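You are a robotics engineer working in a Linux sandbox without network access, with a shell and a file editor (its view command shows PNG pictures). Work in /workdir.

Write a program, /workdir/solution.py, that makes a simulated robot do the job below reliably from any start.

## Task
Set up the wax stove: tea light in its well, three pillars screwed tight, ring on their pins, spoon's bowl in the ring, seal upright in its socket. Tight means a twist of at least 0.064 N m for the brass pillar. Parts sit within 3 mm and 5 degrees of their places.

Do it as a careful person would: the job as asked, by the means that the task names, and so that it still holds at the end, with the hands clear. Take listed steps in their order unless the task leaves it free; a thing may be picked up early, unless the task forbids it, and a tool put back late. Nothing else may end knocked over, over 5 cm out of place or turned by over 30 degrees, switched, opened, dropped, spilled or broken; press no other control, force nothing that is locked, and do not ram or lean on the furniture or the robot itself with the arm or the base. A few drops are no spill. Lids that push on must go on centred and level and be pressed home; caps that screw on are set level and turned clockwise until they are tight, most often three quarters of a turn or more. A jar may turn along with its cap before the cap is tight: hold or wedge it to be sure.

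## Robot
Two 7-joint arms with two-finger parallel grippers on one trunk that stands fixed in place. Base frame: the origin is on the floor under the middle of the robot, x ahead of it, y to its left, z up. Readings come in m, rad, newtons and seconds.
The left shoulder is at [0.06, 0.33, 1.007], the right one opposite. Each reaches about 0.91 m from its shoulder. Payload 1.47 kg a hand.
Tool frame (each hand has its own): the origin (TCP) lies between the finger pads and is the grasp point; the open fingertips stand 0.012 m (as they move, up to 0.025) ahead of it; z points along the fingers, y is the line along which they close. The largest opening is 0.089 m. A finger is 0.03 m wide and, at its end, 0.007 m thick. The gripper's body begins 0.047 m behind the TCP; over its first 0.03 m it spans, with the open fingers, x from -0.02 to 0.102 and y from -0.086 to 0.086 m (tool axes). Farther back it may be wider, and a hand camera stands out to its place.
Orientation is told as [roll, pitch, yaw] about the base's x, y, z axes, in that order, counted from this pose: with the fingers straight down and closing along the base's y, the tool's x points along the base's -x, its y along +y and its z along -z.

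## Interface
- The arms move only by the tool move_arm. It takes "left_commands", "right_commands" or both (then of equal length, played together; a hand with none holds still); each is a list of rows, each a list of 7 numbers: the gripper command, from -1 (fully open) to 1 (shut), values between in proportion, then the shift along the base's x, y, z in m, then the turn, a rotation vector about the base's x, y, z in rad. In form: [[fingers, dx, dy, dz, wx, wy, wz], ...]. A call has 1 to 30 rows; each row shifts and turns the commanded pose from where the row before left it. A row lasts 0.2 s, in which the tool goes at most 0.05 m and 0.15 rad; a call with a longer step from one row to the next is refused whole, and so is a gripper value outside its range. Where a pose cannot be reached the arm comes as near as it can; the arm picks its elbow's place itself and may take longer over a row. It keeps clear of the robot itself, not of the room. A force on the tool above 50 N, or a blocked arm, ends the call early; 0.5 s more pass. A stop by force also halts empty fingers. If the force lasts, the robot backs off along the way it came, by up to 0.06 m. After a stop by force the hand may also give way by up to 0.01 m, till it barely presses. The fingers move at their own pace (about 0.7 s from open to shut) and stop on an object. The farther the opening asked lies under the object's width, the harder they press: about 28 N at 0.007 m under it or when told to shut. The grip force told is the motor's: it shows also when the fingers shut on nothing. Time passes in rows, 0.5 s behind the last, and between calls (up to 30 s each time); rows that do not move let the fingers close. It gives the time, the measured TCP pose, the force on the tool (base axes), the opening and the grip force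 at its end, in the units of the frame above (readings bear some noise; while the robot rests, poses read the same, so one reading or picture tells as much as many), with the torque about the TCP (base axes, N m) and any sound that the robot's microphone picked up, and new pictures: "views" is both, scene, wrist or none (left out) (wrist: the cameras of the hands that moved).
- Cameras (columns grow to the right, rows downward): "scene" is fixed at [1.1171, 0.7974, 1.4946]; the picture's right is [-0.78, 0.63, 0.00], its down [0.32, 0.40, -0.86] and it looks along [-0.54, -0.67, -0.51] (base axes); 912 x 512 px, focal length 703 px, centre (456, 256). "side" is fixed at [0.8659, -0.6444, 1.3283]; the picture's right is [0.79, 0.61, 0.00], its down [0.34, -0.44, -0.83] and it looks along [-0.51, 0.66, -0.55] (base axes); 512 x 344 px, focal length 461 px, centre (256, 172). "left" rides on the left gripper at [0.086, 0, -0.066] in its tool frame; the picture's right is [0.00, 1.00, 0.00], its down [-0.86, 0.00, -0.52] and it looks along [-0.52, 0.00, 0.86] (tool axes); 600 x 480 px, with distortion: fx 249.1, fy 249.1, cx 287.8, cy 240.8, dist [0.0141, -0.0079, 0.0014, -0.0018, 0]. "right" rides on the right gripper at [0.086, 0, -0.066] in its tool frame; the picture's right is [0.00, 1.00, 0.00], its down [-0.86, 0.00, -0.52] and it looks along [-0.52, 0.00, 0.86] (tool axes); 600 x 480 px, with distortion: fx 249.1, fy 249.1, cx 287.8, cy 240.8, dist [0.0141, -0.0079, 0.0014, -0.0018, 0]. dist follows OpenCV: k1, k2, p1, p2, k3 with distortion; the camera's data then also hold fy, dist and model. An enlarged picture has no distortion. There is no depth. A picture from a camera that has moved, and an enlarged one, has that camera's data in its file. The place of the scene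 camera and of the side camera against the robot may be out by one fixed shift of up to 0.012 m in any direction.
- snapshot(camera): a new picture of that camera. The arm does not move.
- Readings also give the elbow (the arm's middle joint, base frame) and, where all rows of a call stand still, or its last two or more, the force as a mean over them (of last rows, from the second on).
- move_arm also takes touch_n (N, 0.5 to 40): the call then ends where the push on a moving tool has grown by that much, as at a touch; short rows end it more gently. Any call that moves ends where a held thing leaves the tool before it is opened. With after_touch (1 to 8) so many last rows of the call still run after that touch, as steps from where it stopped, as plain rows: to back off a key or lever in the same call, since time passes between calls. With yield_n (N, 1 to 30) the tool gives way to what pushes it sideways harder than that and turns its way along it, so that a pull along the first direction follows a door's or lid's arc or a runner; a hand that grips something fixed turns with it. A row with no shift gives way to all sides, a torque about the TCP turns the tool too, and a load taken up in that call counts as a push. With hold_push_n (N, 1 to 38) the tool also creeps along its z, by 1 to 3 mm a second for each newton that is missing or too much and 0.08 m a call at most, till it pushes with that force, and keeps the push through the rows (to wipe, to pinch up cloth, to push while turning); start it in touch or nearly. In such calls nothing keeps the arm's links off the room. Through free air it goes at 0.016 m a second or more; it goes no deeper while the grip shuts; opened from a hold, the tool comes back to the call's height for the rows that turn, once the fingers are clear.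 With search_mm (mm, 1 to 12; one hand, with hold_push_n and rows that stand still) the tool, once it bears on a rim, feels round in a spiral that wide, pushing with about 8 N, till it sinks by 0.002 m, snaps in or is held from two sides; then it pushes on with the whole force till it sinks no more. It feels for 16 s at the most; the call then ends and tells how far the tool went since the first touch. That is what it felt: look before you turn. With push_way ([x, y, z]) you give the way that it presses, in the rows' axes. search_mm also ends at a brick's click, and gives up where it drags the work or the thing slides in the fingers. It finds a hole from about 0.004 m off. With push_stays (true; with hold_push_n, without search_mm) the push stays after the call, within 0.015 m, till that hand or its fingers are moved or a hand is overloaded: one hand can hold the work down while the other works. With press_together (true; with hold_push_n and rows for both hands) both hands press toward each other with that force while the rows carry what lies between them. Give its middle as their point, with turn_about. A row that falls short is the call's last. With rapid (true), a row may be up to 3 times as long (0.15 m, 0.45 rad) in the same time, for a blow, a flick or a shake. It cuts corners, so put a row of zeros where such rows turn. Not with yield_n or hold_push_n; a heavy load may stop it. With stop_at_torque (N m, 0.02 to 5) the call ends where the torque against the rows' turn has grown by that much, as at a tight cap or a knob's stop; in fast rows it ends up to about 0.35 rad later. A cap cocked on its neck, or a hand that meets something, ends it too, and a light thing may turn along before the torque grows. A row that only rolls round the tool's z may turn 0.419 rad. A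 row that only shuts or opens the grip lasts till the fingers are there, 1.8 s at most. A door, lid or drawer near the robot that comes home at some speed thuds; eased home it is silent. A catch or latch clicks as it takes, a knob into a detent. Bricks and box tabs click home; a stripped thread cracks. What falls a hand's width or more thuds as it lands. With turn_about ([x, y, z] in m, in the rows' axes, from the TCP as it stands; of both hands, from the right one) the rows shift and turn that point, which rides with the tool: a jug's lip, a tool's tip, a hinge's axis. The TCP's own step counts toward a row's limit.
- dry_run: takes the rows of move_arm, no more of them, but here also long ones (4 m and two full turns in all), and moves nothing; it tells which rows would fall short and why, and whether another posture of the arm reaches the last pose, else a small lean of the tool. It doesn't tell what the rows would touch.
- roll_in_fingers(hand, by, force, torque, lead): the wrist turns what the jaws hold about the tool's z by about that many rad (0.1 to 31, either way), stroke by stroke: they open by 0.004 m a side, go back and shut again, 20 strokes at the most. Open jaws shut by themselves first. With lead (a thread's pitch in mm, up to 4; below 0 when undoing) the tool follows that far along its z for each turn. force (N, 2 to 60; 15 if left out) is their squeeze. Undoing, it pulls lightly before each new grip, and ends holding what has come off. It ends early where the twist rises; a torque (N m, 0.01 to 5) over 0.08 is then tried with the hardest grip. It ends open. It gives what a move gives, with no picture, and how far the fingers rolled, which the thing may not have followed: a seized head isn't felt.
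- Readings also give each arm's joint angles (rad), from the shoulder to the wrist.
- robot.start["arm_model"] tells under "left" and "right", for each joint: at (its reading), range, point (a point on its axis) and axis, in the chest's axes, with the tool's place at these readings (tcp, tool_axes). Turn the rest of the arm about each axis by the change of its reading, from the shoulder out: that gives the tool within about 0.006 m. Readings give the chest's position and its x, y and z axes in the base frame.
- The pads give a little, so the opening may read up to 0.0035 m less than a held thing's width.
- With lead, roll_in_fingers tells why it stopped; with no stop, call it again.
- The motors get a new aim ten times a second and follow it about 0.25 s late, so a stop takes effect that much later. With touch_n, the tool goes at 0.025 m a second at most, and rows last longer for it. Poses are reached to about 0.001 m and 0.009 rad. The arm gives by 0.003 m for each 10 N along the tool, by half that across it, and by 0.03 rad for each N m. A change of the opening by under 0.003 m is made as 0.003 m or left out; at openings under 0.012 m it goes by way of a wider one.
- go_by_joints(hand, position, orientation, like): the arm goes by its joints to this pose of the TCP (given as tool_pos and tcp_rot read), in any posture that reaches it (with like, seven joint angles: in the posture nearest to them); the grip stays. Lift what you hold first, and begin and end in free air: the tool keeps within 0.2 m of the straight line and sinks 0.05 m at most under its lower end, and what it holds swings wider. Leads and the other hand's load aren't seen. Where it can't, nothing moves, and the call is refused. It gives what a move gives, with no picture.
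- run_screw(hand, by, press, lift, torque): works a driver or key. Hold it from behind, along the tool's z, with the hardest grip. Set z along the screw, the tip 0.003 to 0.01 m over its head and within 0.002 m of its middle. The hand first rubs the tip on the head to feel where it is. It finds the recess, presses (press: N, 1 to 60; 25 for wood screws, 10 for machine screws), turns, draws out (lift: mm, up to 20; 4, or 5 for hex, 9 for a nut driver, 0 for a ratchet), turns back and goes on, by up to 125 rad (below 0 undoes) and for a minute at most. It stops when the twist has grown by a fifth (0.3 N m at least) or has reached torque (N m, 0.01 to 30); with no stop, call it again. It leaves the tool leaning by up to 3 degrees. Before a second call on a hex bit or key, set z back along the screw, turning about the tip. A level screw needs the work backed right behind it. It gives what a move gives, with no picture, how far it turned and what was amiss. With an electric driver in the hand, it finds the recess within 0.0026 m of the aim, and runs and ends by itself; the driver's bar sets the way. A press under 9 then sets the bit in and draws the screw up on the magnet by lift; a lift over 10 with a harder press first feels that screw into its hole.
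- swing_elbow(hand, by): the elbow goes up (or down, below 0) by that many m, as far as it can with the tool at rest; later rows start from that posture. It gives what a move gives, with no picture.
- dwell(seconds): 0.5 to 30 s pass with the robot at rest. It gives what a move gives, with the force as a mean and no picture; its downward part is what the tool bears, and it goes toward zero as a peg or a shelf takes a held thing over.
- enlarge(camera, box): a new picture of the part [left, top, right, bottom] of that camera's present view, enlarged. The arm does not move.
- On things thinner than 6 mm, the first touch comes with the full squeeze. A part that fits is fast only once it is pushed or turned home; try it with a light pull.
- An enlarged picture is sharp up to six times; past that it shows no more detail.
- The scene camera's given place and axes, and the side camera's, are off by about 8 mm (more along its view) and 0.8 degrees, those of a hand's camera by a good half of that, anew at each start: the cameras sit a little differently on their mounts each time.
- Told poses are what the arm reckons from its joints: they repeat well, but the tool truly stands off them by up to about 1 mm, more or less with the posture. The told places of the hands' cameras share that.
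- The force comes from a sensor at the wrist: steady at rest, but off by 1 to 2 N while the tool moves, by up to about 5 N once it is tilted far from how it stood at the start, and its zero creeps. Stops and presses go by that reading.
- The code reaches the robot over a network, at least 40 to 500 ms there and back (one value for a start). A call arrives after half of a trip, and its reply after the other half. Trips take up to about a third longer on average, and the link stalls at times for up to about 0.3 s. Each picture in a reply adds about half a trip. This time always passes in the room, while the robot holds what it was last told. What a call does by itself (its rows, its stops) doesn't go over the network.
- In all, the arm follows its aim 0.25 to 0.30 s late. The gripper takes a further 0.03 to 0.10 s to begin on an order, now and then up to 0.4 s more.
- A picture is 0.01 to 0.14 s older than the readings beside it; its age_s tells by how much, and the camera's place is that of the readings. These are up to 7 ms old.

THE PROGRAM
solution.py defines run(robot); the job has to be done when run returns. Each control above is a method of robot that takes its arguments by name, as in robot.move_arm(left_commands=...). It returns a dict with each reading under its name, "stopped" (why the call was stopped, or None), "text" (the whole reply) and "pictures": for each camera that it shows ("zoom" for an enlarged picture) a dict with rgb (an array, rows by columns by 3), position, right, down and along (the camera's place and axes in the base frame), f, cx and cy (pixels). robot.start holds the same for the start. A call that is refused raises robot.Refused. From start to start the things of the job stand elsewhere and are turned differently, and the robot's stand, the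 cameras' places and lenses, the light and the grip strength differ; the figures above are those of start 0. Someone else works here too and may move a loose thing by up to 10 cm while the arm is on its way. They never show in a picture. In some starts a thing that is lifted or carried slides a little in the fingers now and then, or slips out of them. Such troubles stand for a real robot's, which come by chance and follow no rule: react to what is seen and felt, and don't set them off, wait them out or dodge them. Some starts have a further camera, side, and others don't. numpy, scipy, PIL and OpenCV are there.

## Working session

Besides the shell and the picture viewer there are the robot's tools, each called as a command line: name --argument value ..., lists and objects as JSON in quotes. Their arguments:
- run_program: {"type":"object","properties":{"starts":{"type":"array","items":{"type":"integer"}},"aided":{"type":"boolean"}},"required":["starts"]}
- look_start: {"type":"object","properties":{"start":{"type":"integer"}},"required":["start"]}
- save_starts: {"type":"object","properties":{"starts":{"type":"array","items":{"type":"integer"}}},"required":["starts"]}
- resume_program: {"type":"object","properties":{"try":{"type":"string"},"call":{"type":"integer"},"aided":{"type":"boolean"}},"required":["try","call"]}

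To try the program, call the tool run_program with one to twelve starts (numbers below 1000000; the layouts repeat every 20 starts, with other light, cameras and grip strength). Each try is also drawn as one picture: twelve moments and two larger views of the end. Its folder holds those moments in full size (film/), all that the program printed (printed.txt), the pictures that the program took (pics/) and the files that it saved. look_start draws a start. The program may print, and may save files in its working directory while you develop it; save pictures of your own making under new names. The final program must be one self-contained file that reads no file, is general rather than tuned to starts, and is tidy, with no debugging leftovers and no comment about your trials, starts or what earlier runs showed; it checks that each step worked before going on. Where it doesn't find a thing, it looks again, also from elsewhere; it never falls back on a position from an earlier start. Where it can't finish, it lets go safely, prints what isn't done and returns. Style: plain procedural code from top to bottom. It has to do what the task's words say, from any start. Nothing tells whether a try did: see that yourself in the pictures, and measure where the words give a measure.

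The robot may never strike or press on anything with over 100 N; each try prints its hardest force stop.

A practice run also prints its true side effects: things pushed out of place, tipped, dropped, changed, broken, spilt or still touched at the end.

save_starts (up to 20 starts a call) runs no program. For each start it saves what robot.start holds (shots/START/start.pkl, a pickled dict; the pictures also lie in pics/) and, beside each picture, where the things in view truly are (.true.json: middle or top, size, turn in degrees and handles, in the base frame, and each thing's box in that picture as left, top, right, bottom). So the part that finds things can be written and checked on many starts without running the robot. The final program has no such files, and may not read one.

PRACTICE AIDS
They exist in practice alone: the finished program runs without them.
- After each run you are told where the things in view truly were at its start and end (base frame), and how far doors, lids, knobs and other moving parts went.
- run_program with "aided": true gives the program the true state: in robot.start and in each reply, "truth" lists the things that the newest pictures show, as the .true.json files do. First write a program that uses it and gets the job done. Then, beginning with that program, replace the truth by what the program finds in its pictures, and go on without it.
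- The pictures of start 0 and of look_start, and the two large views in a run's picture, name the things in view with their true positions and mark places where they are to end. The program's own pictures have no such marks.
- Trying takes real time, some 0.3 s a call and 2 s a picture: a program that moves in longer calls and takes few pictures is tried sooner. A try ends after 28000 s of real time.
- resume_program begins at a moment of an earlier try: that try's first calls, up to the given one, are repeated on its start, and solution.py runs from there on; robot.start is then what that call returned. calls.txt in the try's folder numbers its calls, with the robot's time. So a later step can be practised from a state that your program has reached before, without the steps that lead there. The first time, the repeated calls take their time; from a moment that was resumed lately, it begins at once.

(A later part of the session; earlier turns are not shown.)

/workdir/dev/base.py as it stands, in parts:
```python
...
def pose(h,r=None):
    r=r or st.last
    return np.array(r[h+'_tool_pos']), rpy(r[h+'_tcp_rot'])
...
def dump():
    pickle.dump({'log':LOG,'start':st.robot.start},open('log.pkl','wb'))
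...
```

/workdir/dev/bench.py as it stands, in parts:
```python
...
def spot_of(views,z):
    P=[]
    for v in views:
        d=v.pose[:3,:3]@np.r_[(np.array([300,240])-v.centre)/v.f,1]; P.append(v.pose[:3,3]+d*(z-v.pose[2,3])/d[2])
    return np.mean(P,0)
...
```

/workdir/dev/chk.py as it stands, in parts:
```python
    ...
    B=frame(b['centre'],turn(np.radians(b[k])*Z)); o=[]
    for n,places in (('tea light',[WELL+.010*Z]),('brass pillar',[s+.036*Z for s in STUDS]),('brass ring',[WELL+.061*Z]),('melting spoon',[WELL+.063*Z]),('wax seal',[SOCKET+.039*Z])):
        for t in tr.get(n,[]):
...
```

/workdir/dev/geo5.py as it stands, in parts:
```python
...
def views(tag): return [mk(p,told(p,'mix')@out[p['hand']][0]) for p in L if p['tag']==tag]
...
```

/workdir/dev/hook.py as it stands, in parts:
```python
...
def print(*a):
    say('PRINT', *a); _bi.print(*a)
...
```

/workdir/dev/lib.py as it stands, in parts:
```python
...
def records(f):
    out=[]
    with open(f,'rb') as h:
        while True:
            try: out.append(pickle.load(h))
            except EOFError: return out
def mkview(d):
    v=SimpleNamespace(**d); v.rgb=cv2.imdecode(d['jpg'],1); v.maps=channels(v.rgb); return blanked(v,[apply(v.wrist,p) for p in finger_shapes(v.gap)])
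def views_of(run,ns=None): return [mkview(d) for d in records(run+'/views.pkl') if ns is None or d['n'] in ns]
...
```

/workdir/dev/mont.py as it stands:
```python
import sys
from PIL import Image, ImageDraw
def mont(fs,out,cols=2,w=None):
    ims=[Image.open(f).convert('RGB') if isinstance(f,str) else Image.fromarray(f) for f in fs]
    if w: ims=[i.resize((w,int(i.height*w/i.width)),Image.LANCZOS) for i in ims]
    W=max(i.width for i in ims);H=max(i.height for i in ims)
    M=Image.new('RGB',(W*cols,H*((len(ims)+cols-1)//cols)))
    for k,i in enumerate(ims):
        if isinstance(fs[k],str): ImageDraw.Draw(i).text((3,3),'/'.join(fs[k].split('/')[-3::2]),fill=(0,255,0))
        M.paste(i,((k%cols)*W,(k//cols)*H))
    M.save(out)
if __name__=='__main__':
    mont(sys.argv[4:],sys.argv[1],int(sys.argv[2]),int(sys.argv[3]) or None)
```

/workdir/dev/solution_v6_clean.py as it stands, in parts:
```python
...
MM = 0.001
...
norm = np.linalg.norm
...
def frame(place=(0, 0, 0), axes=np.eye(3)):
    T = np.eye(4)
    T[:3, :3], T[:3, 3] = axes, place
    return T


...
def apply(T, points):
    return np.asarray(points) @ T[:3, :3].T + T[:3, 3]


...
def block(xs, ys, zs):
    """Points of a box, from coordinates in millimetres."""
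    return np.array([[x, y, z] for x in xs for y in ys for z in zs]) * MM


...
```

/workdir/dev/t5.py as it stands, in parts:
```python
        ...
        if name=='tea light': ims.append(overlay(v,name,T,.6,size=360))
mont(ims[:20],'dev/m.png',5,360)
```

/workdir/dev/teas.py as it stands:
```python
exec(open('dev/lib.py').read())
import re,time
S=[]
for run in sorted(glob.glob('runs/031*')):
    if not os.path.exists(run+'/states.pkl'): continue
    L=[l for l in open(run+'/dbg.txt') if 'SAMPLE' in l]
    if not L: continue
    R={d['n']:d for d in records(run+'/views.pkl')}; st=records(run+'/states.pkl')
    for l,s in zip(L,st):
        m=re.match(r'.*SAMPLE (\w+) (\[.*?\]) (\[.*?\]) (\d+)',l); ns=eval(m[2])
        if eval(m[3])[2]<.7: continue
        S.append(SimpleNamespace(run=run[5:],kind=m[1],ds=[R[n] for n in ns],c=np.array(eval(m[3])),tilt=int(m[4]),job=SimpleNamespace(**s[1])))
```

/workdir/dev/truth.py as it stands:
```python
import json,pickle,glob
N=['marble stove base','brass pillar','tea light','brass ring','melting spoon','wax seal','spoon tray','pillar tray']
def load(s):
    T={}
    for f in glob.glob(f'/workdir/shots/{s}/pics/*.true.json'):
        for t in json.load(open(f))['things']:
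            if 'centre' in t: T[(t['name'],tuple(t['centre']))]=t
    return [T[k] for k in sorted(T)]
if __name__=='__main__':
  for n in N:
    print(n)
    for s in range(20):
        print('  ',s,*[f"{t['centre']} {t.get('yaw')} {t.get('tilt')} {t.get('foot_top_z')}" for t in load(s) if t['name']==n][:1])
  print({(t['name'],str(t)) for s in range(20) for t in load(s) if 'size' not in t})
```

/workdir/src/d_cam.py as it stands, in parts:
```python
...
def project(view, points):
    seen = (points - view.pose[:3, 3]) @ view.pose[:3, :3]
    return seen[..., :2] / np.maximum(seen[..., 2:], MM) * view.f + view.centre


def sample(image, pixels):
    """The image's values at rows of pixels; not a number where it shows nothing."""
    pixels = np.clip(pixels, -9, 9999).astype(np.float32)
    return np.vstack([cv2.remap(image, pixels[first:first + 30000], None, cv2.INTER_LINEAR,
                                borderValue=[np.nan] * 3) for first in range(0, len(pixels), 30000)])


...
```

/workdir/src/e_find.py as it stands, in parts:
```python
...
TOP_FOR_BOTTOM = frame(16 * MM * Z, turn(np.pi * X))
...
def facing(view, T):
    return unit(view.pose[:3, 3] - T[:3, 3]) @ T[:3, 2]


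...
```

```bash
cd /workdir && grep -E "detect tea|fit tea|FOUND|load" runs/033_start158/dbg.txt | awk '$1>205 && $1<420' | cut -c1-190; echo; grep -E "detect tea" runs/033_start162/dbg.txt | cut -c1-170 | sed -n 4,20p; echo; grep -E "detect tea|fit tea" runs/033_start154/dbg.txt | awk '$1>130 && $1<160' | cut -c1-190;  grep -E "detect ring|fit ring" runs/033_start154/dbg.txt | awk '$1>800' | cut -c1-150;  grep -E "detect ring" runs/033_start156/dbg.txt | awk '$1>690' | cut -c1-150
```

```text
 207.6    fit tea light [98] [ 688.8 -154.4  776. ] ax [0.4 2.9] yaw 0.4 q 0.78 moved [ 0.2 -0.3  1.2] ERR [-0.1 -2.   1. ] t180
 207.6    fit tea light [85, 88, 94, 98] [ 688.6 -154.3  776. ] ax [2.6 3.2] yaw -0.7 q 0.56 moved [-0.  -0.1  1.2] ERR [-0.  -1.8  1. ] t180
 219.9    load [106] [-0.2  0.4 19.6] ax [-53.7  -4.2] yaw -40.0 moved [0.2 0.1 0.3] q 0.73 max 0.73 n 27  ERR [-0.6  0.2 -0.3] t90
 226.8    load [110] [-0.2  0.4 19.6] ax [-53.7  -4.2] yaw -40.1 moved [ 0. -0.  0.] q 0.88 max 0.88 n 9  ERR [-0.1 -0.6  0.7] t90
 252.5    fit tea light [128] [619.9 -53.7 792.5] ax [-23.7  65.5] yaw 13.9 q 0.58 moved [-0.1 -0.4 -5.2] ERR [-1.3 -1.4 -5.3] t94
 262.1    detect tea light [132, 135] 7.2s r0.23 [ 504.2 -129.3  782.2] ax [-13.7  -9.4] yaw 36.4 ERR [-115.7  -85.6  -22.5] t94
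 280.2    detect tea light [138, 141] 1.3s 
 291.8    detect tea light [144, 147] 14.0s r0.30 [653.7 -66.8 782.7] ax [-18.    6.4] yaw -37.2 ERR [ 33.2 -20.9 -21.8] t94
 319.7    detect tea light [150, 153] 1.1s 
 328.5    detect tea light [156, 159] 13.2s r0.26 [654.3 -64.8 778.2] ax [ -5.5 -21.6] yaw 72.2 ERR [ 35.5 -22.8 -26.2] t94
 354.3    detect tea light [162, 165] 1.5s 
 364.2    detect tea light [168, 171] 21.1s r0.34 [626.  -71.5 788.7] ax [  2.7 -17.5] yaw -110.3 ERR [  8.4 -28.9  -0.7] t94
 401.3    detect tea light [174, 177] 1.8s 
 419.3    detect tea light [182, 185] 19.5s r0.44 [872.9  65.6 787.2] ax [-53.9 -36.1] yaw -32.0 ERR [248.4 105.9 -10.1] t94

 142.4    detect tea light [79, 82] 7.2s r0.21 [385.4  94.5 765.1] ax [  7.1 -22.6] yaw -71.4 ERR [-189.6   30.4   -6.6] t90
 160.0    detect tea light [85, 88] 1.4s 
 173.4    detect tea light [92, 95] 13.5s r0.37 [ 650.3 -209.3  776.7] ax [-72.4  17.6] yaw 128.4 ERR [  66.7 -267.9   -2.2] t90
 202.1    detect tea light [98, 101] 1.4s 
 215.2    detect tea light [105, 108] 14.3s r0.28 [394.4 156.3 787.6] ax [-30.1 -23. ] yaw 36.1 ERR [-185.6   92.2    2.4] t90
 240.9    detect tea light [111, 114] 1.3s 
 250.7    detect tea light [117, 120] 14.3s r0.36 [838.3 339.8 766.8] ax [34.9  0.8] yaw -0.2 ERR [266.9 278.9  -5.7] t90
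 278.8    detect tea light [123, 126] 1.2s 
 291.9    detect tea light [130, 133] 14.3s r0.31 [ 657.4 -380.8  787. ] ax [11.6 39.3] yaw -108.0 ERR [  83.  -436.7    2. ] t90
 318.5    detect tea light [136, 139] 1.3s r0.22 [ 663.  -384.5  786.3] ax [12.1 46.5] yaw -108.0 ERR [  88.7 -439.8    2.1] t90
 334.4    detect tea light [144, 147] 12.7s r0.23 [544.2 334.  806.9] ax [-82.5   6.7] yaw -6.0 ERR [-39.7 273.9  27.4] t90
 358.4    detect tea light [150, 153] 1.5s 
 373.9    detect tea light [157, 160] 20.1s r0.36 [ 645.1 -197.2  775.3] ax [88.8  0.5] yaw -176.5 ERR [  77.1 -258.2   -3.9] t90
 409.5    detect tea light [163, 166] 1.9s 
 419.6    detect tea light [169, 172] 21.8s r0.35 [ 647.6 -329.9  795.6] ax [-42.3  25.3] yaw 138.7 ERR [  66.2 -387.5   21.4] t90
 454.9    detect tea light [175, 178] 2.0s r0.22 [ 656.1 -381.7  786.7] ax [16.5 43.5] yaw -107.8 ERR [  82.3 -437.2    2.4] t90
 468.8    detect tea light [181, 184] 21.2s r0.32 [386.6  90.8 779.2] ax [-12.8   6.1] yaw -31.5 ERR [-191.1   30.6   -7.5] t90

 138.4    detect tea light [77, 80] 7.5s r0.73 [611.9 101.6 758.9] ax [-0. -0.] yaw -0.2 ERR [ 0.9  0.6 -0.1] t180
 155.1    fit tea light [85] [611.3 102.1 757.6] ax [0. 0.] yaw -1.3 q 0.91 moved [-0.5  0.5 -1.3] ERR [ 0.3  1.1 -1.4] t180
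 155.1    fit tea light [77, 80, 85] [611.5 101.6 758.7] ax [-0.  0.] yaw -1.4 q 0.75 moved [-0.3  0.  -0.2] ERR [ 0.5  0.6 -0.3] t180
 804.1    detect ring [349, 352] 1.5s r0.94 [ 613.3 -178.6  779.7] ax [0.1 0.2] yaw 18.4 ERR [0.3 0.4 0.2] t0
 811.1    fit ring [357] [ 613.3 -178.4  780.4] ax [0.1 0.1] yaw 18.5 q 0.97 moved [-0.   0.2  0.6] ERR [0.3 0.6 0.9] t0
 811.1    fit ring [349, 352, 357] [ 613.2 -178.6  779.8] ax [0.  0.2] yaw 18.5 q 0.95 moved [-0.1  0.   0.1] ERR [0.2 0.4 0.3] t0
 817.9    fit ring [361] [ 613.4 -178.6  779.8] ax [-0. -0.] yaw 18.5 q 0.93 moved [ 0.2 -0.  -0.1] ERR [0.4 0.4 0.3] t0
 817.9    fit ring [349, 352, 357, 361] [ 613.3 -178.7  779.7] ax [-0.   0.1] yaw 18.5 q 0.95 moved [ 0.  -0.  -0.1] ERR [0.3 0.4 0.2] t0
 842.7    detect ring [374, 377] 10.0s r0.92 [618.2  30.6 782.6] ax [-0.1 -0.3] yaw 3.6 ERR [ 1.2 -0.4  1.1] t180
 862.8    detect ring [380, 383] 5.0s r0.98 [618.1  30.6 782.4] ax [-0.  -0.3] yaw 3.6 ERR [ 1.1 -0.4  0.9] t180
 872.4    fit ring [388] [618.3  30.3 783.1] ax [-0.1 -0.2] yaw 3.6 q 0.96 moved [ 0.2 -0.3  0.7] ERR [ 1.3 -0.7  1.6] t180
 872.4    fit ring [380, 383, 388] [618.1  30.6 782.5] ax [-0.1 -0.2] yaw 3.6 q 0.97 moved [ 0.1 -0.   0. ] ERR [ 1.1 -0.4  1. ] t180
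 879.0    fit ring [392] [618.1  30.4 782.8] ax [-0.2 -0. ] yaw 3.5 q 0.99 moved [-0.1 -0.2  0.3] ERR [ 1.1 -0.7  1.3] t180
 879.0    fit ring [380, 383, 388, 392] [618.1  30.6 782.5] ax [-0.1 -0.2] yaw 3.6 q 0.97 moved [-0.  -0.   0.1] ERR [ 1.1 -0.4  1. ] t180
 905.0    detect ring [406, 409] 6.3s r0.85 [499.9 -35.1 775.6] ax [ -8.6 -21.4] yaw -3.4 ERR [ 0.4 -0.4  0.8] t157
 921.1    detect ring [412, 415] 2.4s r0.86 [499.8 -35.  775.6] ax [ -8.6 -21.4] yaw -122.6 ERR [ 0.2 -0.3  0.8] t157
 928.2    fit ring [420] [500.  -34.9 776. ] ax [ -8.7 -21.5] yaw -122.7 q 0.99 moved [0.2 0.  0.4] ERR [ 0.5 -0.2  1.2] t157
 928.2    fit ring [412, 415, 420] [499.8 -35.  775.6] ax [ -8.6 -21.4] yaw -122.7 q 0.98 moved [0.1 0.  0. ] ERR [ 0.3 -0.3  0.8] t157
 941.7    fit ring [430] [499.9 -35.  775.7] ax [ -8.8 -21.5] yaw -122.6 q 0.98 moved [0.1 0.  0.1] ERR [ 0.3 -0.2  0.9] t157
 941.7    fit ring [412, 415, 420, 430] [499.8 -35.  775.6] ax [ -8.7 -21.5] yaw -122.7 q 0.98 moved [0. 0. 0.] ERR [ 0.3 -0.3  0.8] t157
 971.0    fit ring [451, 454] [525.7  24.3 831.9] ax [-0.   0.1] yaw -142.2 q 0.95 moved [ 0.3  0.1 -0.4] ERR [-0.3 -0.7  0.4] t180
 713.1    detect ring [299, 302] 9.9s 
 733.9    detect ring [305, 308] 19.3s r0.64 [479.6 148.2 812.9] ax [-24.7  50.3] yaw -136.6 ERR [-0.9  0.9 -2.4] t61
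 763.0    detect ring [311, 314] 3.5s 
 781.2    detect ring [319, 322] 17.3s 
 818.5    detect ring [326, 329] 17.9s 
 851.3    detect ring [332, 335] 18.4s 
 886.1    detect ring [339, 342] 15.4s 
 911.9    detect ring [345, 348] 11.4s 
 935.4    detect ring [351, 354] 11.2s 
 959.7    detect ring [358, 361] 11.9s r0.44 [479.9 147.6 814.6] ax [-24.5  50.4] yaw 116.6 ERR [-0.5  0.3 -0.7] t61
 981.5    detect ring [364, 367] 2.9s r0.45 [479.7 147.6 813.8] ax [-24.5  50.4] yaw -136.7 ERR [-0.7  0.3 -1.5] t61
```

```bash
cd /workdir && cat > /tmp/a.py <<'E'
exec(open('dev/lib.py').read())
def crop(run,ns,name,w=.07,size=260):
    out=[]
    for v in views_of('runs/033_start%d'%run,ns):
        t=[t for t in v.truth if t['name']==name]
        if not t: out.append(np.zeros((size,size,3),np.uint8)); continue
        c3=np.array(t[0]['centre']); c=project(v,c3); k=size/(v.f*w/norm(c3-v.pose[:3,3]))
        im=cv2.warpAffine(v.rgb,np.array([[k,0,size/2-k*c[0]],[0,k,size/2-k*c[1]]]),(size,size),flags=cv2.INTER_CUBIC)
        cv2.putText(im,'%d:%d'%(run,v.n),(3,12),0,.45,(255,0,0)); out.append(im)
    return out
ims=crop(158,(110,128,132,135,138,141),'tea light')+crop(162,(79,82,92,95,105,108),'tea light')+crop(154,(77,80),'tea light')+crop(154,(357,361,388,392),'brass ring',.1)+crop(156,(299,302,305,308,311,314),'brass ring',.13)
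cv2.imwrite('dev/m.png',np.vstack([np.hstack(ims[i:i+6]) for i in range(0,len(ims),6)])[...,::-1])
E
python3 /tmp/a.py
```

```text
(no output)
```

View /workdir/dev/m.png

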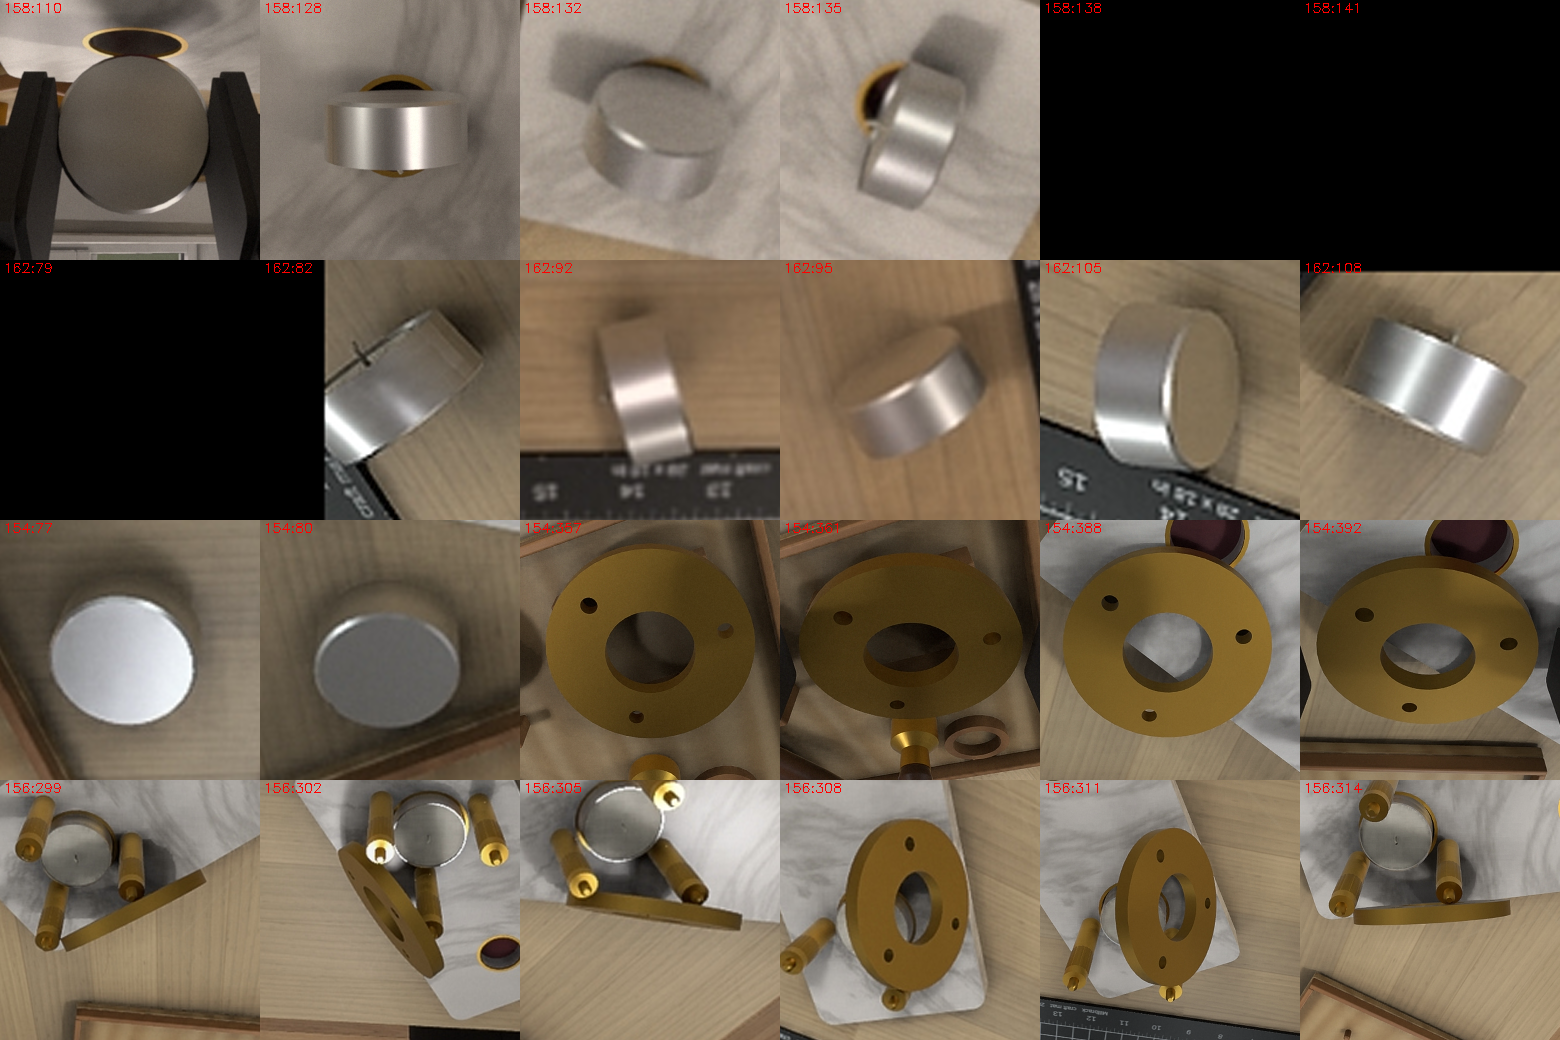

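```bash
cd /workdir && cat > dev/mkedge.py <<'E'
exec(open('dev/bench.py').read().split("if __name__")[0])
out=[]
def add(run,pairs):
    S=records(run+'/states.pkl'); R={d['n']:d for d in records(run+'/views.pkl')}; job=SimpleNamespace(**S[0][1])
    for ns in pairs:
        ds=[R[n] for n in ns]; views=[SimpleNamespace(**d) for d in ds]
        tt=[[t for t in d['truth'] or [] if t['name']=='tea light' and 'centre' in t] for d in ds]
        if not all(tt): continue
        c=np.array(tt[0][0]['centre'])
        if not all((abs(project(v,c)-[300,240])<[270,210]).all() for v in views): continue
        spot=spot_of(views,job.table+.02); radius=.055 if views[0].f>700 else .16 if norm(views[0].pose[:3,3]-spot)<.33 else .22
        if abs(c-spot)[:2].max()<radius-.01: out.append((run[5:],ns,job,ds,spot,radius,c,tt[0][0]['tilt']))
for run,t0 in (('runs/033_start158',253),('runs/033_start162',130)):
    add(run,[(int(m[1]),int(m[2])) for l in open(run+'/dbg.txt') for m in [re.search(r'detect tea light \[(\d+), (\d+)\]',l)] if m and float(l.split()[0])>t0])
add('runs/031_start141',[(118,121),(124,127),(130,133)])
pickle.dump(out,open('dev/edge.pkl','wb')); print([(o[0][-3:],o[1],o[5]) for o in out])
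E
python3 dev/mkedge.py
cat > /tmp/a.py <<'E'
exec(open('dev/teas.py').read())
def val(views,T):
    T = max((T, T @ TOP_FOR_BOTTOM), key=lambda U: max(facing(view, U) for view in views))
    g=block(np.arange(-5, 5, 0.4), np.arange(-5, 5, 0.4), [16]); spots = apply(T, g); o=[]
    for view in views:
        if facing(view,T)>.2:
            l=sample(view.maps["light"], project(view, spots)[None])[0]; e=sample(view.maps["edge"], project(view, spots)[None])[0]
            r=l-g@np.linalg.pinv(g)@l
            o.append((np.percentile(abs(r),99),np.percentile(e,98)))
    return np.max(o,0)
P=pickle.load(open('/tmp/teaP.pkl','rb')); P[4]=pickle.load(open('/tmp/T4.pkl','rb')); U=[];D=[]
for i,(s,T) in enumerate(zip(S,P)):
    if T is None: continue
    vs=[mkview(d) for d in s.ds]; (D if s.tilt>100 else U).extend([val(vs[:2],T),val(vs[2:4],T),val(vs[4:],T)])
    if i==4: print('edge',U[-3:])
for run in sorted(glob.glob('runs/033*')):
    for l in open(run+'/dbg.txt'):
        m=re.search(r'detect tea light \[(\d+), (\d+)\] \S+ r(\S+) \[(.*?)\] ax \[(.*?)\] .*ERR \[(.*?)\] t(\d+)',l)
        if m and float(m[3])>.5 and norm(np.array(m[6].split(),float))<5 and int(m[7]) in (0,180):
            T=frame(np.array(m[4].split(),float)*MM); vs=views_of(run,(int(m[1]),int(m[2])))
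            if int(m[7])==180 and T[2,3]>.768: T[2,3]-=.016
            (D if int(m[7]) else U).append(val(vs,T))
print(len(U),len(D)); print('up',np.sort(U,0)[:8].T); print('down',np.sort(D,0)[-8:].T)
E
python3 /tmp/a.py
```

```text
[('158', (132, 135), 0.16), ('158', (144, 147), 0.22), ('158', (150, 153), 0.055), ('158', (156, 159), 0.22), ('158', (162, 165), 0.055), ('158', (174, 177), 0.055), ('158', (222, 225), 0.22), ('158', (228, 231), 0.055), ('158', (234, 237), 0.22), ('158', (240, 243), 0.055), ('158', (246, 249), 0.22), ('158', (252, 255), 0.055), ('158', (259, 262), 0.22), ('162', (92, 95), 0.22), ('162', (105, 108), 0.22), ('162', (117, 120), 0.22), ('162', (181, 184), 0.22), ('162', (194, 197), 0.22), ('162', (206, 209), 0.22), ('141', (118, 121), 0.16), ('141', (124, 127), 0.055), ('141', (130, 133), 0.16)]
edge [array([0.07, 0.17]), array([0.19, 0.31]), array([0.11, 0.26])]
83 37
up [[0.07 0.11 0.12 0.12 0.12 0.13 0.13 0.13]
 [0.17 0.18 0.19 0.19 0.2  0.22 0.22 0.22]]
down [[0.02 0.02 0.02 0.02 0.02 0.02 0.03 0.03]
 [0.05 0.05 0.05 0.05 0.05 0.06 0.07 0.08]]
```

```bash
cd /workdir; ls; ls dev src; wc -l src/* solution.py; diff -q solution.py dev/solution_v6_clean.py
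```

```text
dev
pics
runs
shots
solution.py
src
start0
dev:
b2.sh
b3.py
b4.py
b5.py
base.py
bench.py
bench2.py
build.sh
cal.py
cases.pkl
chk.py
drop.py
drop2.py
e1.py
e2.py
e3.py
edge.pkl
ends.py
eng.py
geo1.pkl
geo1.py
geo2.py
geo3.py
geo4.py
geo5.py
geo6.py
geofit.py
hook.py
lg.sh
lib.py
m.png
m0.png
m1.png
m2.png
m3.png
mkcases.py
mkedge.py
mont.py
res.py
solution_v6_clean.py
src_v1
src_v2
src_v3
src_v4
src_v5
src_v6
t1.py
t2.py
t3.py
t4.py
t5.py
t6.py
t7.py
tea.py
teas.py
truth.py
unused.py
v1.py
vc.py
x1.py
x2.py
x3.py

src:
a_head.py
b_parts.py
c_arm.py
d_cam.py
e_find.py
f_plan.py
g_steps.py
   101 src/a_head.py
   189 src/b_parts.py
   202 src/c_arm.py
   205 src/d_cam.py
   291 src/e_find.py
   189 src/f_plan.py
   378 src/g_steps.py
  1508 solution.py
  3063 total
```

```bash
cd /workdir; cat src/a_head.py src/b_parts.py
```

```text
"""Sets up the wax stove: tea light, three pillars, ring, spoon and seal.

Poses are 4 x 4 matrices in the robot's base frame. Lengths are in metres, except
where a table of a part's shape is marked as millimetres.
"""
from contextlib import suppress
from itertools import product
from types import SimpleNamespace

import cv2
import numpy as np
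from scipy.optimize import least_squares
from scipy.spatial import KDTree
from scipy.spatial.transform import Rotation

MM = 0.001
X, Y, Z = np.eye(3)
inv = np.linalg.inv
norm = np.linalg.norm


class Unfinished(Exception):
    """The job cannot go on; the text says why."""


class Setback(Exception):
    """A step did not work, and may be begun again; the text says what was seen or felt."""


# ---------------------------------------------------------------- geometry

def unit(v):
    return v / (norm(v, axis=-1, keepdims=True) + 1e-12)


def turn(v):
    return Rotation.from_rotvec(v).as_matrix()


def rotvec(R):
    return Rotation.from_matrix(R).as_rotvec()


def frame(place=(0, 0, 0), axes=np.eye(3)):
    T = np.eye(4)
    T[:3, :3], T[:3, 3] = axes, place
    return T


def spin(angle):
    return frame(axes=turn(angle * Z))


def nudge(x):
    return frame(x[:3], turn(x[3:]))


def apply(T, points):
    return np.asarray(points) @ T[:3, :3].T + T[:3, 3]


def raised(T, by):
    return frame(by * Z) @ T


def heading(v):
    return np.arctan2(v[1], v[0])


def angle_between(a, b):
    return np.arctan2(norm(np.cross(a, b)), a @ b)


def swing(a, b):
    """The shortest rotation vector that takes direction a to direction b."""
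    return unit(np.cross(a, b)) * angle_between(a, b)


def circle(count, span=2 * np.pi):
    return np.arange(count) * span / count


def polar(radius, angle, height=0.0):
    return np.array([radius * np.cos(angle), radius * np.sin(angle), height])


def lathe(profile, at=(0, 0, 0), count=48):
    """Points of a turned shape about z, from (radius, height) pairs in millimetres."""
    return np.array([polar(r, a, h) for r, h in profile for a in circle(count)]) * MM + at


def rod(profile, height, count=24):
    """Points of a turned shape about a line along x, from (radius, x) pairs in millimetres."""
    return lathe(profile, count=count)[:, [2, 0, 1]] + height * MM * Z


def block(xs, ys, zs):
    """Points of a box, from coordinates in millimetres."""
    return np.array([[x, y, z] for x in xs for y in ys for z in zs]) * MM


# ---------------------------------------------------------------- the parts

THIRDS = np.radians([90, 210, 330])
WELL = np.array([-42 * MM, 0, 0])
SOCKET = np.array([58 * MM, 0, 0])
STUDS = [WELL + polar(29 * MM, a) for a in THIRDS]
CUP = np.array([-55, -48, 0]) * MM
HOOP = np.array([55, 35, 0]) * MM
SLAB_HEIGHT = 22 * MM
WELL_DEPTH = 5 * MM
SOCKET_DEPTH = 10 * MM
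STUD_HEIGHT = 8 * MM
PILLAR_HEIGHT = 50.5 * MM
RING_HEIGHT = 7 * MM


def piece(points, channel=None, sign=0, kind="solid", lip=0):
    """A convex piece of a part, inside which sign * channel is higher than around it.

    Solid pieces together make the part's silhouette. A "face" is a flat mark on the part's
    top and a "sole" one under it, a "bore" a hole of which the near edge shows, and a "top" a
    flat top of which the far edges show. A lip, so many millimetres wide, shows a second edge.
    """
    return SimpleNamespace(points=points, channel=channel, sign=sign, kind=kind, lip=lip * MM)


SHAPES = {
    "base": [piece(lathe([(21.24, 0)], WELL), "yellow", 1, "face"),
             piece(lathe([(14.63, 0)], SOCKET), "yellow", 1, "face"),
             piece(block((-100.1, 100.1), (-50.1, 50.1), (0,)), "marble", 1, "top")]
    + [piece(lathe([(2.45, 0), (2.45, 6.76), (1.44, 8)], at, 24), "yellow", 1) for at in STUDS],
    "tea light": [piece(lathe([(19.1, 0), (19.1, 16)]), lip=1.2),
                  piece(lathe([(19.1, 16)]), kind="face", lip=1.2),
                  piece(lathe([(19.1, 0.5)]), kind="sole", lip=1.2)],
    "pillar": [piece(lathe([(5.9, 0), (5.9, 50.5)]), "yellow", 1),
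               piece(lathe([(2.55, 50.5), (2.55, 54), (1.4, 56.6)], count=24), "yellow", 1)],
    "ring": [piece(lathe([(38.9, 0), (38.9, 7)], count=96), "yellow", 1),
             piece(lathe([(16.65, 7)]), "yellow", -1, "bore")]
    + [piece(lathe([(2.96, 7)], polar(29 * MM, a), 24), "light", -1, "face") for a in THIRDS],
    "spoon": [piece(lathe([(20.93, 0), (20.93, 1.7)]), "red", 1),
              piece(lathe([(14.97, 1.7)]), "red", 1, "face"),
              piece(block((19, 48), (-3.57, 3.57), (0.4, 1.6)), "red", 1),
              piece(rod([(4.44, 46.3), (5.85, 51.1), (6.24, 101.1), (2.86, 106)], 3.1), "brown", 1),
              piece(lathe([(15.8 * np.cos(a), 1.7 - 14.8 * np.sin(a))
                           for a in np.linspace(0.1, 1.5, 7)], count=24), "red", 1)],
    "seal": [piece(lathe([(12.3, 0), (12.3, 11.2), (7, 14)]), "yellow", 1),
             piece(lathe([(6.6, 14), (6.6, 21)], count=24), "yellow", 1),
             piece(lathe([(7.1, 21), (7.7, 26), (7.7, 28), (6.05, 33)], count=24), "brown", 1),
             piece(lathe([(6.05, 33), (6.5, 40), (7.9, 48)], count=24), "brown", 1),
             piece(lathe([(7.9, 48), (10.3, 56), (11.85, 62), (11.85, 68), (11.7, 74),
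                          (8.7, 79), (4, 83.6)], count=32), "brown", 1)],
    "tray": [piece(block((-90, 90), (-80, 80), [16]), kind="face"),
             piece(block((-86, 86), (-76, 76), [16]), kind="face")],
}


def mark(channel, contrast, inside, outside, kind=None):
    """Pairs of points on and beside a part, between which a channel differs by about so much.

    A mark of the kind "flat" tells nothing where the part is seen edge on.
    """
    return SimpleNamespace(channel=channel, contrast=contrast, inside=inside, outside=outside, kind=kind)


def flank_mark(channel, contrast, inside, outside, heights):
    """A mark on a turned part, which lies on its two flanks from wherever it is seen."""
    return mark(channel, contrast, *(block((-r, r), [0], heights) for r in (inside, outside)), "flanks")


def round_mark(channel, contrast, inside, outside, heights, at=(0, 0, 0), count=8, kind=None):
    return mark(channel, contrast, *(lathe([(r, h) for h in heights], at, count)
                                     for r in (inside, outside)), kind)


def border(x, y, z):
    """Points along the four sides of a level rectangle, from its half sizes in millimetres."""
    return np.vstack([block((-x, x), (-30, 0, 30), (z,)), block((-70, -25, 25, 70), (-y, y), (z,))])


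# The first mark of each part is a round one; the search begins with that alone.
MARKS = {
    "base": [round_mark("marble", -0.3, 7, 23, [0], SOCKET),
             mark("marble", 0.25, border(92, 42, 0), border(112, 62, -10)),
             round_mark("marble", -0.3, 18, 30, [0], WELL)],
    "tea light": [round_mark("wax", 0.2, 11, 19.5, [16], count=12),
                  round_mark("marble", 0.15, 14, 26, [16]),
                  round_mark("edge", 0.15, 18.7, 11, [16], count=12)],
    "pillar": [round_mark("yellow", 0.35, 0, 11, [25]),
               flank_mark("yellow", 0.35, 2, 10, range(3, 50, 9)),
               mark("yellow", 0.35, block([0], [0], (1, 51)), block([0], [0], (-15, 67)))],
    "ring": [round_mark("yellow", 0.35, 34, 46, [7], kind="flat"),
             round_mark("yellow", 0.35, 22, 11, [7], kind="flat"),
             mark("light", -0.4, *(np.array([polar(r, a, 7) for a in THIRDS]) * MM for r in (29, 22)), "flat")],
    "spoon": [round_mark("red", 0.25, 15, 27, [1]),
              mark("brown", 0.25, block((56, 70, 84, 98), (0, 0), (3,)),
                   block((56, 70, 84, 98), (-12, 12), (3,))),
              mark("red", 0.25, block((28, 40), (0, 0), (1,)), block((28, 40), (-10, 10), (1,)))],
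    "seal": [round_mark("yellow", 0.35, 8, 19, [8]),
             flank_mark("brown", 0.25, 2, 13, (26, 33, 40, 47)),
             flank_mark("brown", 0.25, 6, 17, (56, 63, 70, 77))],
    "tray": [round_mark("red", 0.1, 0, 12, [16], (-88 * MM, -78 * MM, 0)),
             mark("red", 0.1, border(88, 78, 16), border(100, 90, 10)),
             mark("red", 0.1, border(88, 78, 16), border(74, 64, 10))],
    "fittings": [round_mark("red", 0.1, 19.5, 32, [26], CUP, 12),
                 round_mark("light", 0.3, 19.5, 10, [26], CUP, 12),
                 round_mark("red", 0.1, 15.8, 27, [14], HOOP, 12),
                 mark("red", 0.1, block((-18, -18), (-55, -41), [26]), block((-26, -8), (-55, -41), [26]))],
}


def tipped(angles, count):
    return [turn(a * Z) @ turn(b * Y) for a in circle(count) for b in angles]


STANDING = [np.eye(3)]
LYING = tipped(np.radians([60, 75, 90, 105]), 48)
ATTITUDES = {
    "base": [turn(a * Z) for a in circle(120)],
    "tea light": STANDING,
    "pillar": STANDING + LYING,
    "ring": [R @ turn(a * Z) for R in STANDING + tipped([0.4], 8) for a in circle(24, 2 * np.pi / 3)],
    "spoon": tipped((-0.3, -0.1, 0.1, 0.3), 72),
    "seal": STANDING + LYING,
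    "tray": [turn(a * Z) for a in circle(180)],
}
# How a round part that fell may lean against something.
PROPPED = {"tea light": [tipped((0.35, 0.7), 10), tipped([np.pi / 2], 20)], "ring": [tipped((0.8, 1.25), 12)]}


def disc(radius, height):
    return lathe([(r, height) for r in np.linspace(0, radius, 5)], count=32)


def upstand(radius, heights, at=(0, 0, 0), count=12):
    return lathe([(radius, h) for h in heights], at, count)


# Points all over each thing, for keeping the hand clear of it.
BODIES = {
    "slab": block(np.arange(-100, 101, 2.5), np.arange(-50, 51, 2.5), [0]),
    "studs": np.vstack([upstand(2.5, (4, 8), at) for at in STUDS]),
    "peg": upstand(2.5, (4, 8)),
    "tea light": np.vstack([disc(19.1, 16), upstand(19.1, (0, 8), count=32)]),
    "pillar": np.vstack([upstand(6, np.arange(0, 51, 5)), upstand(2, [56.6])]),
    "ring": lathe(product((17, 24, 31, 39), (0, 7))),
    "spoon": np.vstack([disc(21, 1.7), disc(8, -13), block(range(21, 47, 4), (-3.6, 3.6), [1.6]),
                        rod([(6, x) for x in range(46, 107, 4)], 3.1, 8)]),
    "seal": np.vstack([part.points for part in SHAPES["seal"]]),
    "tray floor": block(np.arange(-85, 86, 2.5), np.arange(-75, 76, 2.5), [8]),
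    "tray": np.vstack([block((-90, -86, 86, 90), range(-80, 81, 4), (10, 16)),
                       block(range(-90, 91, 4), (-80, -76, 76, 80), (10, 16))]),
    "fittings": np.vstack([lathe(product((17, 22), (14, 20, 26)), CUP, 32),
                           lathe(product((13.5, 18), [14]), HOOP, 32),
                           block((-21, -15), range(-58, -37, 4), (14, 20, 26)),
                           block((-66.5, -61.5, -18.5, -13.5), range(-2, 59, 4), (14, 20))]),
}


def hold(point, width, leans, beyonds, along=None, aside=0, cost=0, drop=0):
    """A way to take a part, in millimetres: the fingers close on a point with their tips beyond it.

    They close from any side, or across the axis `along`. The tool leans about the line
    along which they close, and has the point by `aside` toward the lower edge of its fingers.
    Where the fingertips come to rest before the part does, it is let go by `drop` too high.
    """
    return SimpleNamespace(point=np.array(point) * MM, width=width * MM, along=along, cost=cost,
                           leans=sorted({s * a for a in leans for s in (-1, 1)}),
                           beyonds=np.array(beyonds) * MM, aside=aside * MM, drop=drop * MM)


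SCREW_HOLD = 45 * MM
HOLDS = {
    "tea light": [hold(12 * Z, 38, (0, 0.25), (5, 2), aside=7)],
    "pillar": [hold(45 * Z, 11.8, [0], [24.9]), hold(45 * Z, 11.8, [0], [24.9], aside=10, cost=4),
               hold(40 * Z, 11.8, (0.3, 0.6), [12], cost=3)],
    "ring": [hold(3.5 * Z, 77.6, [0], [6]), hold(3.5 * Z, 77.6, (0, 0.2), [2.5], cost=6)],
    "spoon": [hold((x, 0, 3.1), 12, (0, 0.25, 0.5), (7, 4, 2.5), X, cost=(x - 64) / 25)
              for x in (64, 78, 92, 104)]
    + [hold(0.85 * Z, 41.8, [0], [4], aside=5, cost=8, drop=3.2)],
    "seal": [hold(67 * Z, 23.7, (0, 0.3, 0.6), [14])],
}
HOLDS_LYING = {
    "tea light": [hold(12 * Z, 38, (0.75, 0.95), (3, 2), aside=5),
                  hold(4 * Z, 38, (np.pi - 0.75, np.pi - 0.95), (3, 2), aside=-5)],
    "ring": [hold(3.5 * Z, 77.6, (0.3, 0.6), [6])],
    "pillar": [hold(h * Z, 11.8, (0.45, 0.6, 0.8, 1.0), (3, 1.5), Z, 11, (40 - h) / 10) for h in (40, 28, 16)],
    "seal": [hold(66 * Z, 23.7, (0.45, 0.6, 0.8, 1.0), (7, 4), Z, 8),
             hold(35 * Z, 13, (0.45, 0.6, 0.8, 1.0), (4, 2), Z, 11, cost=2)],
}
```

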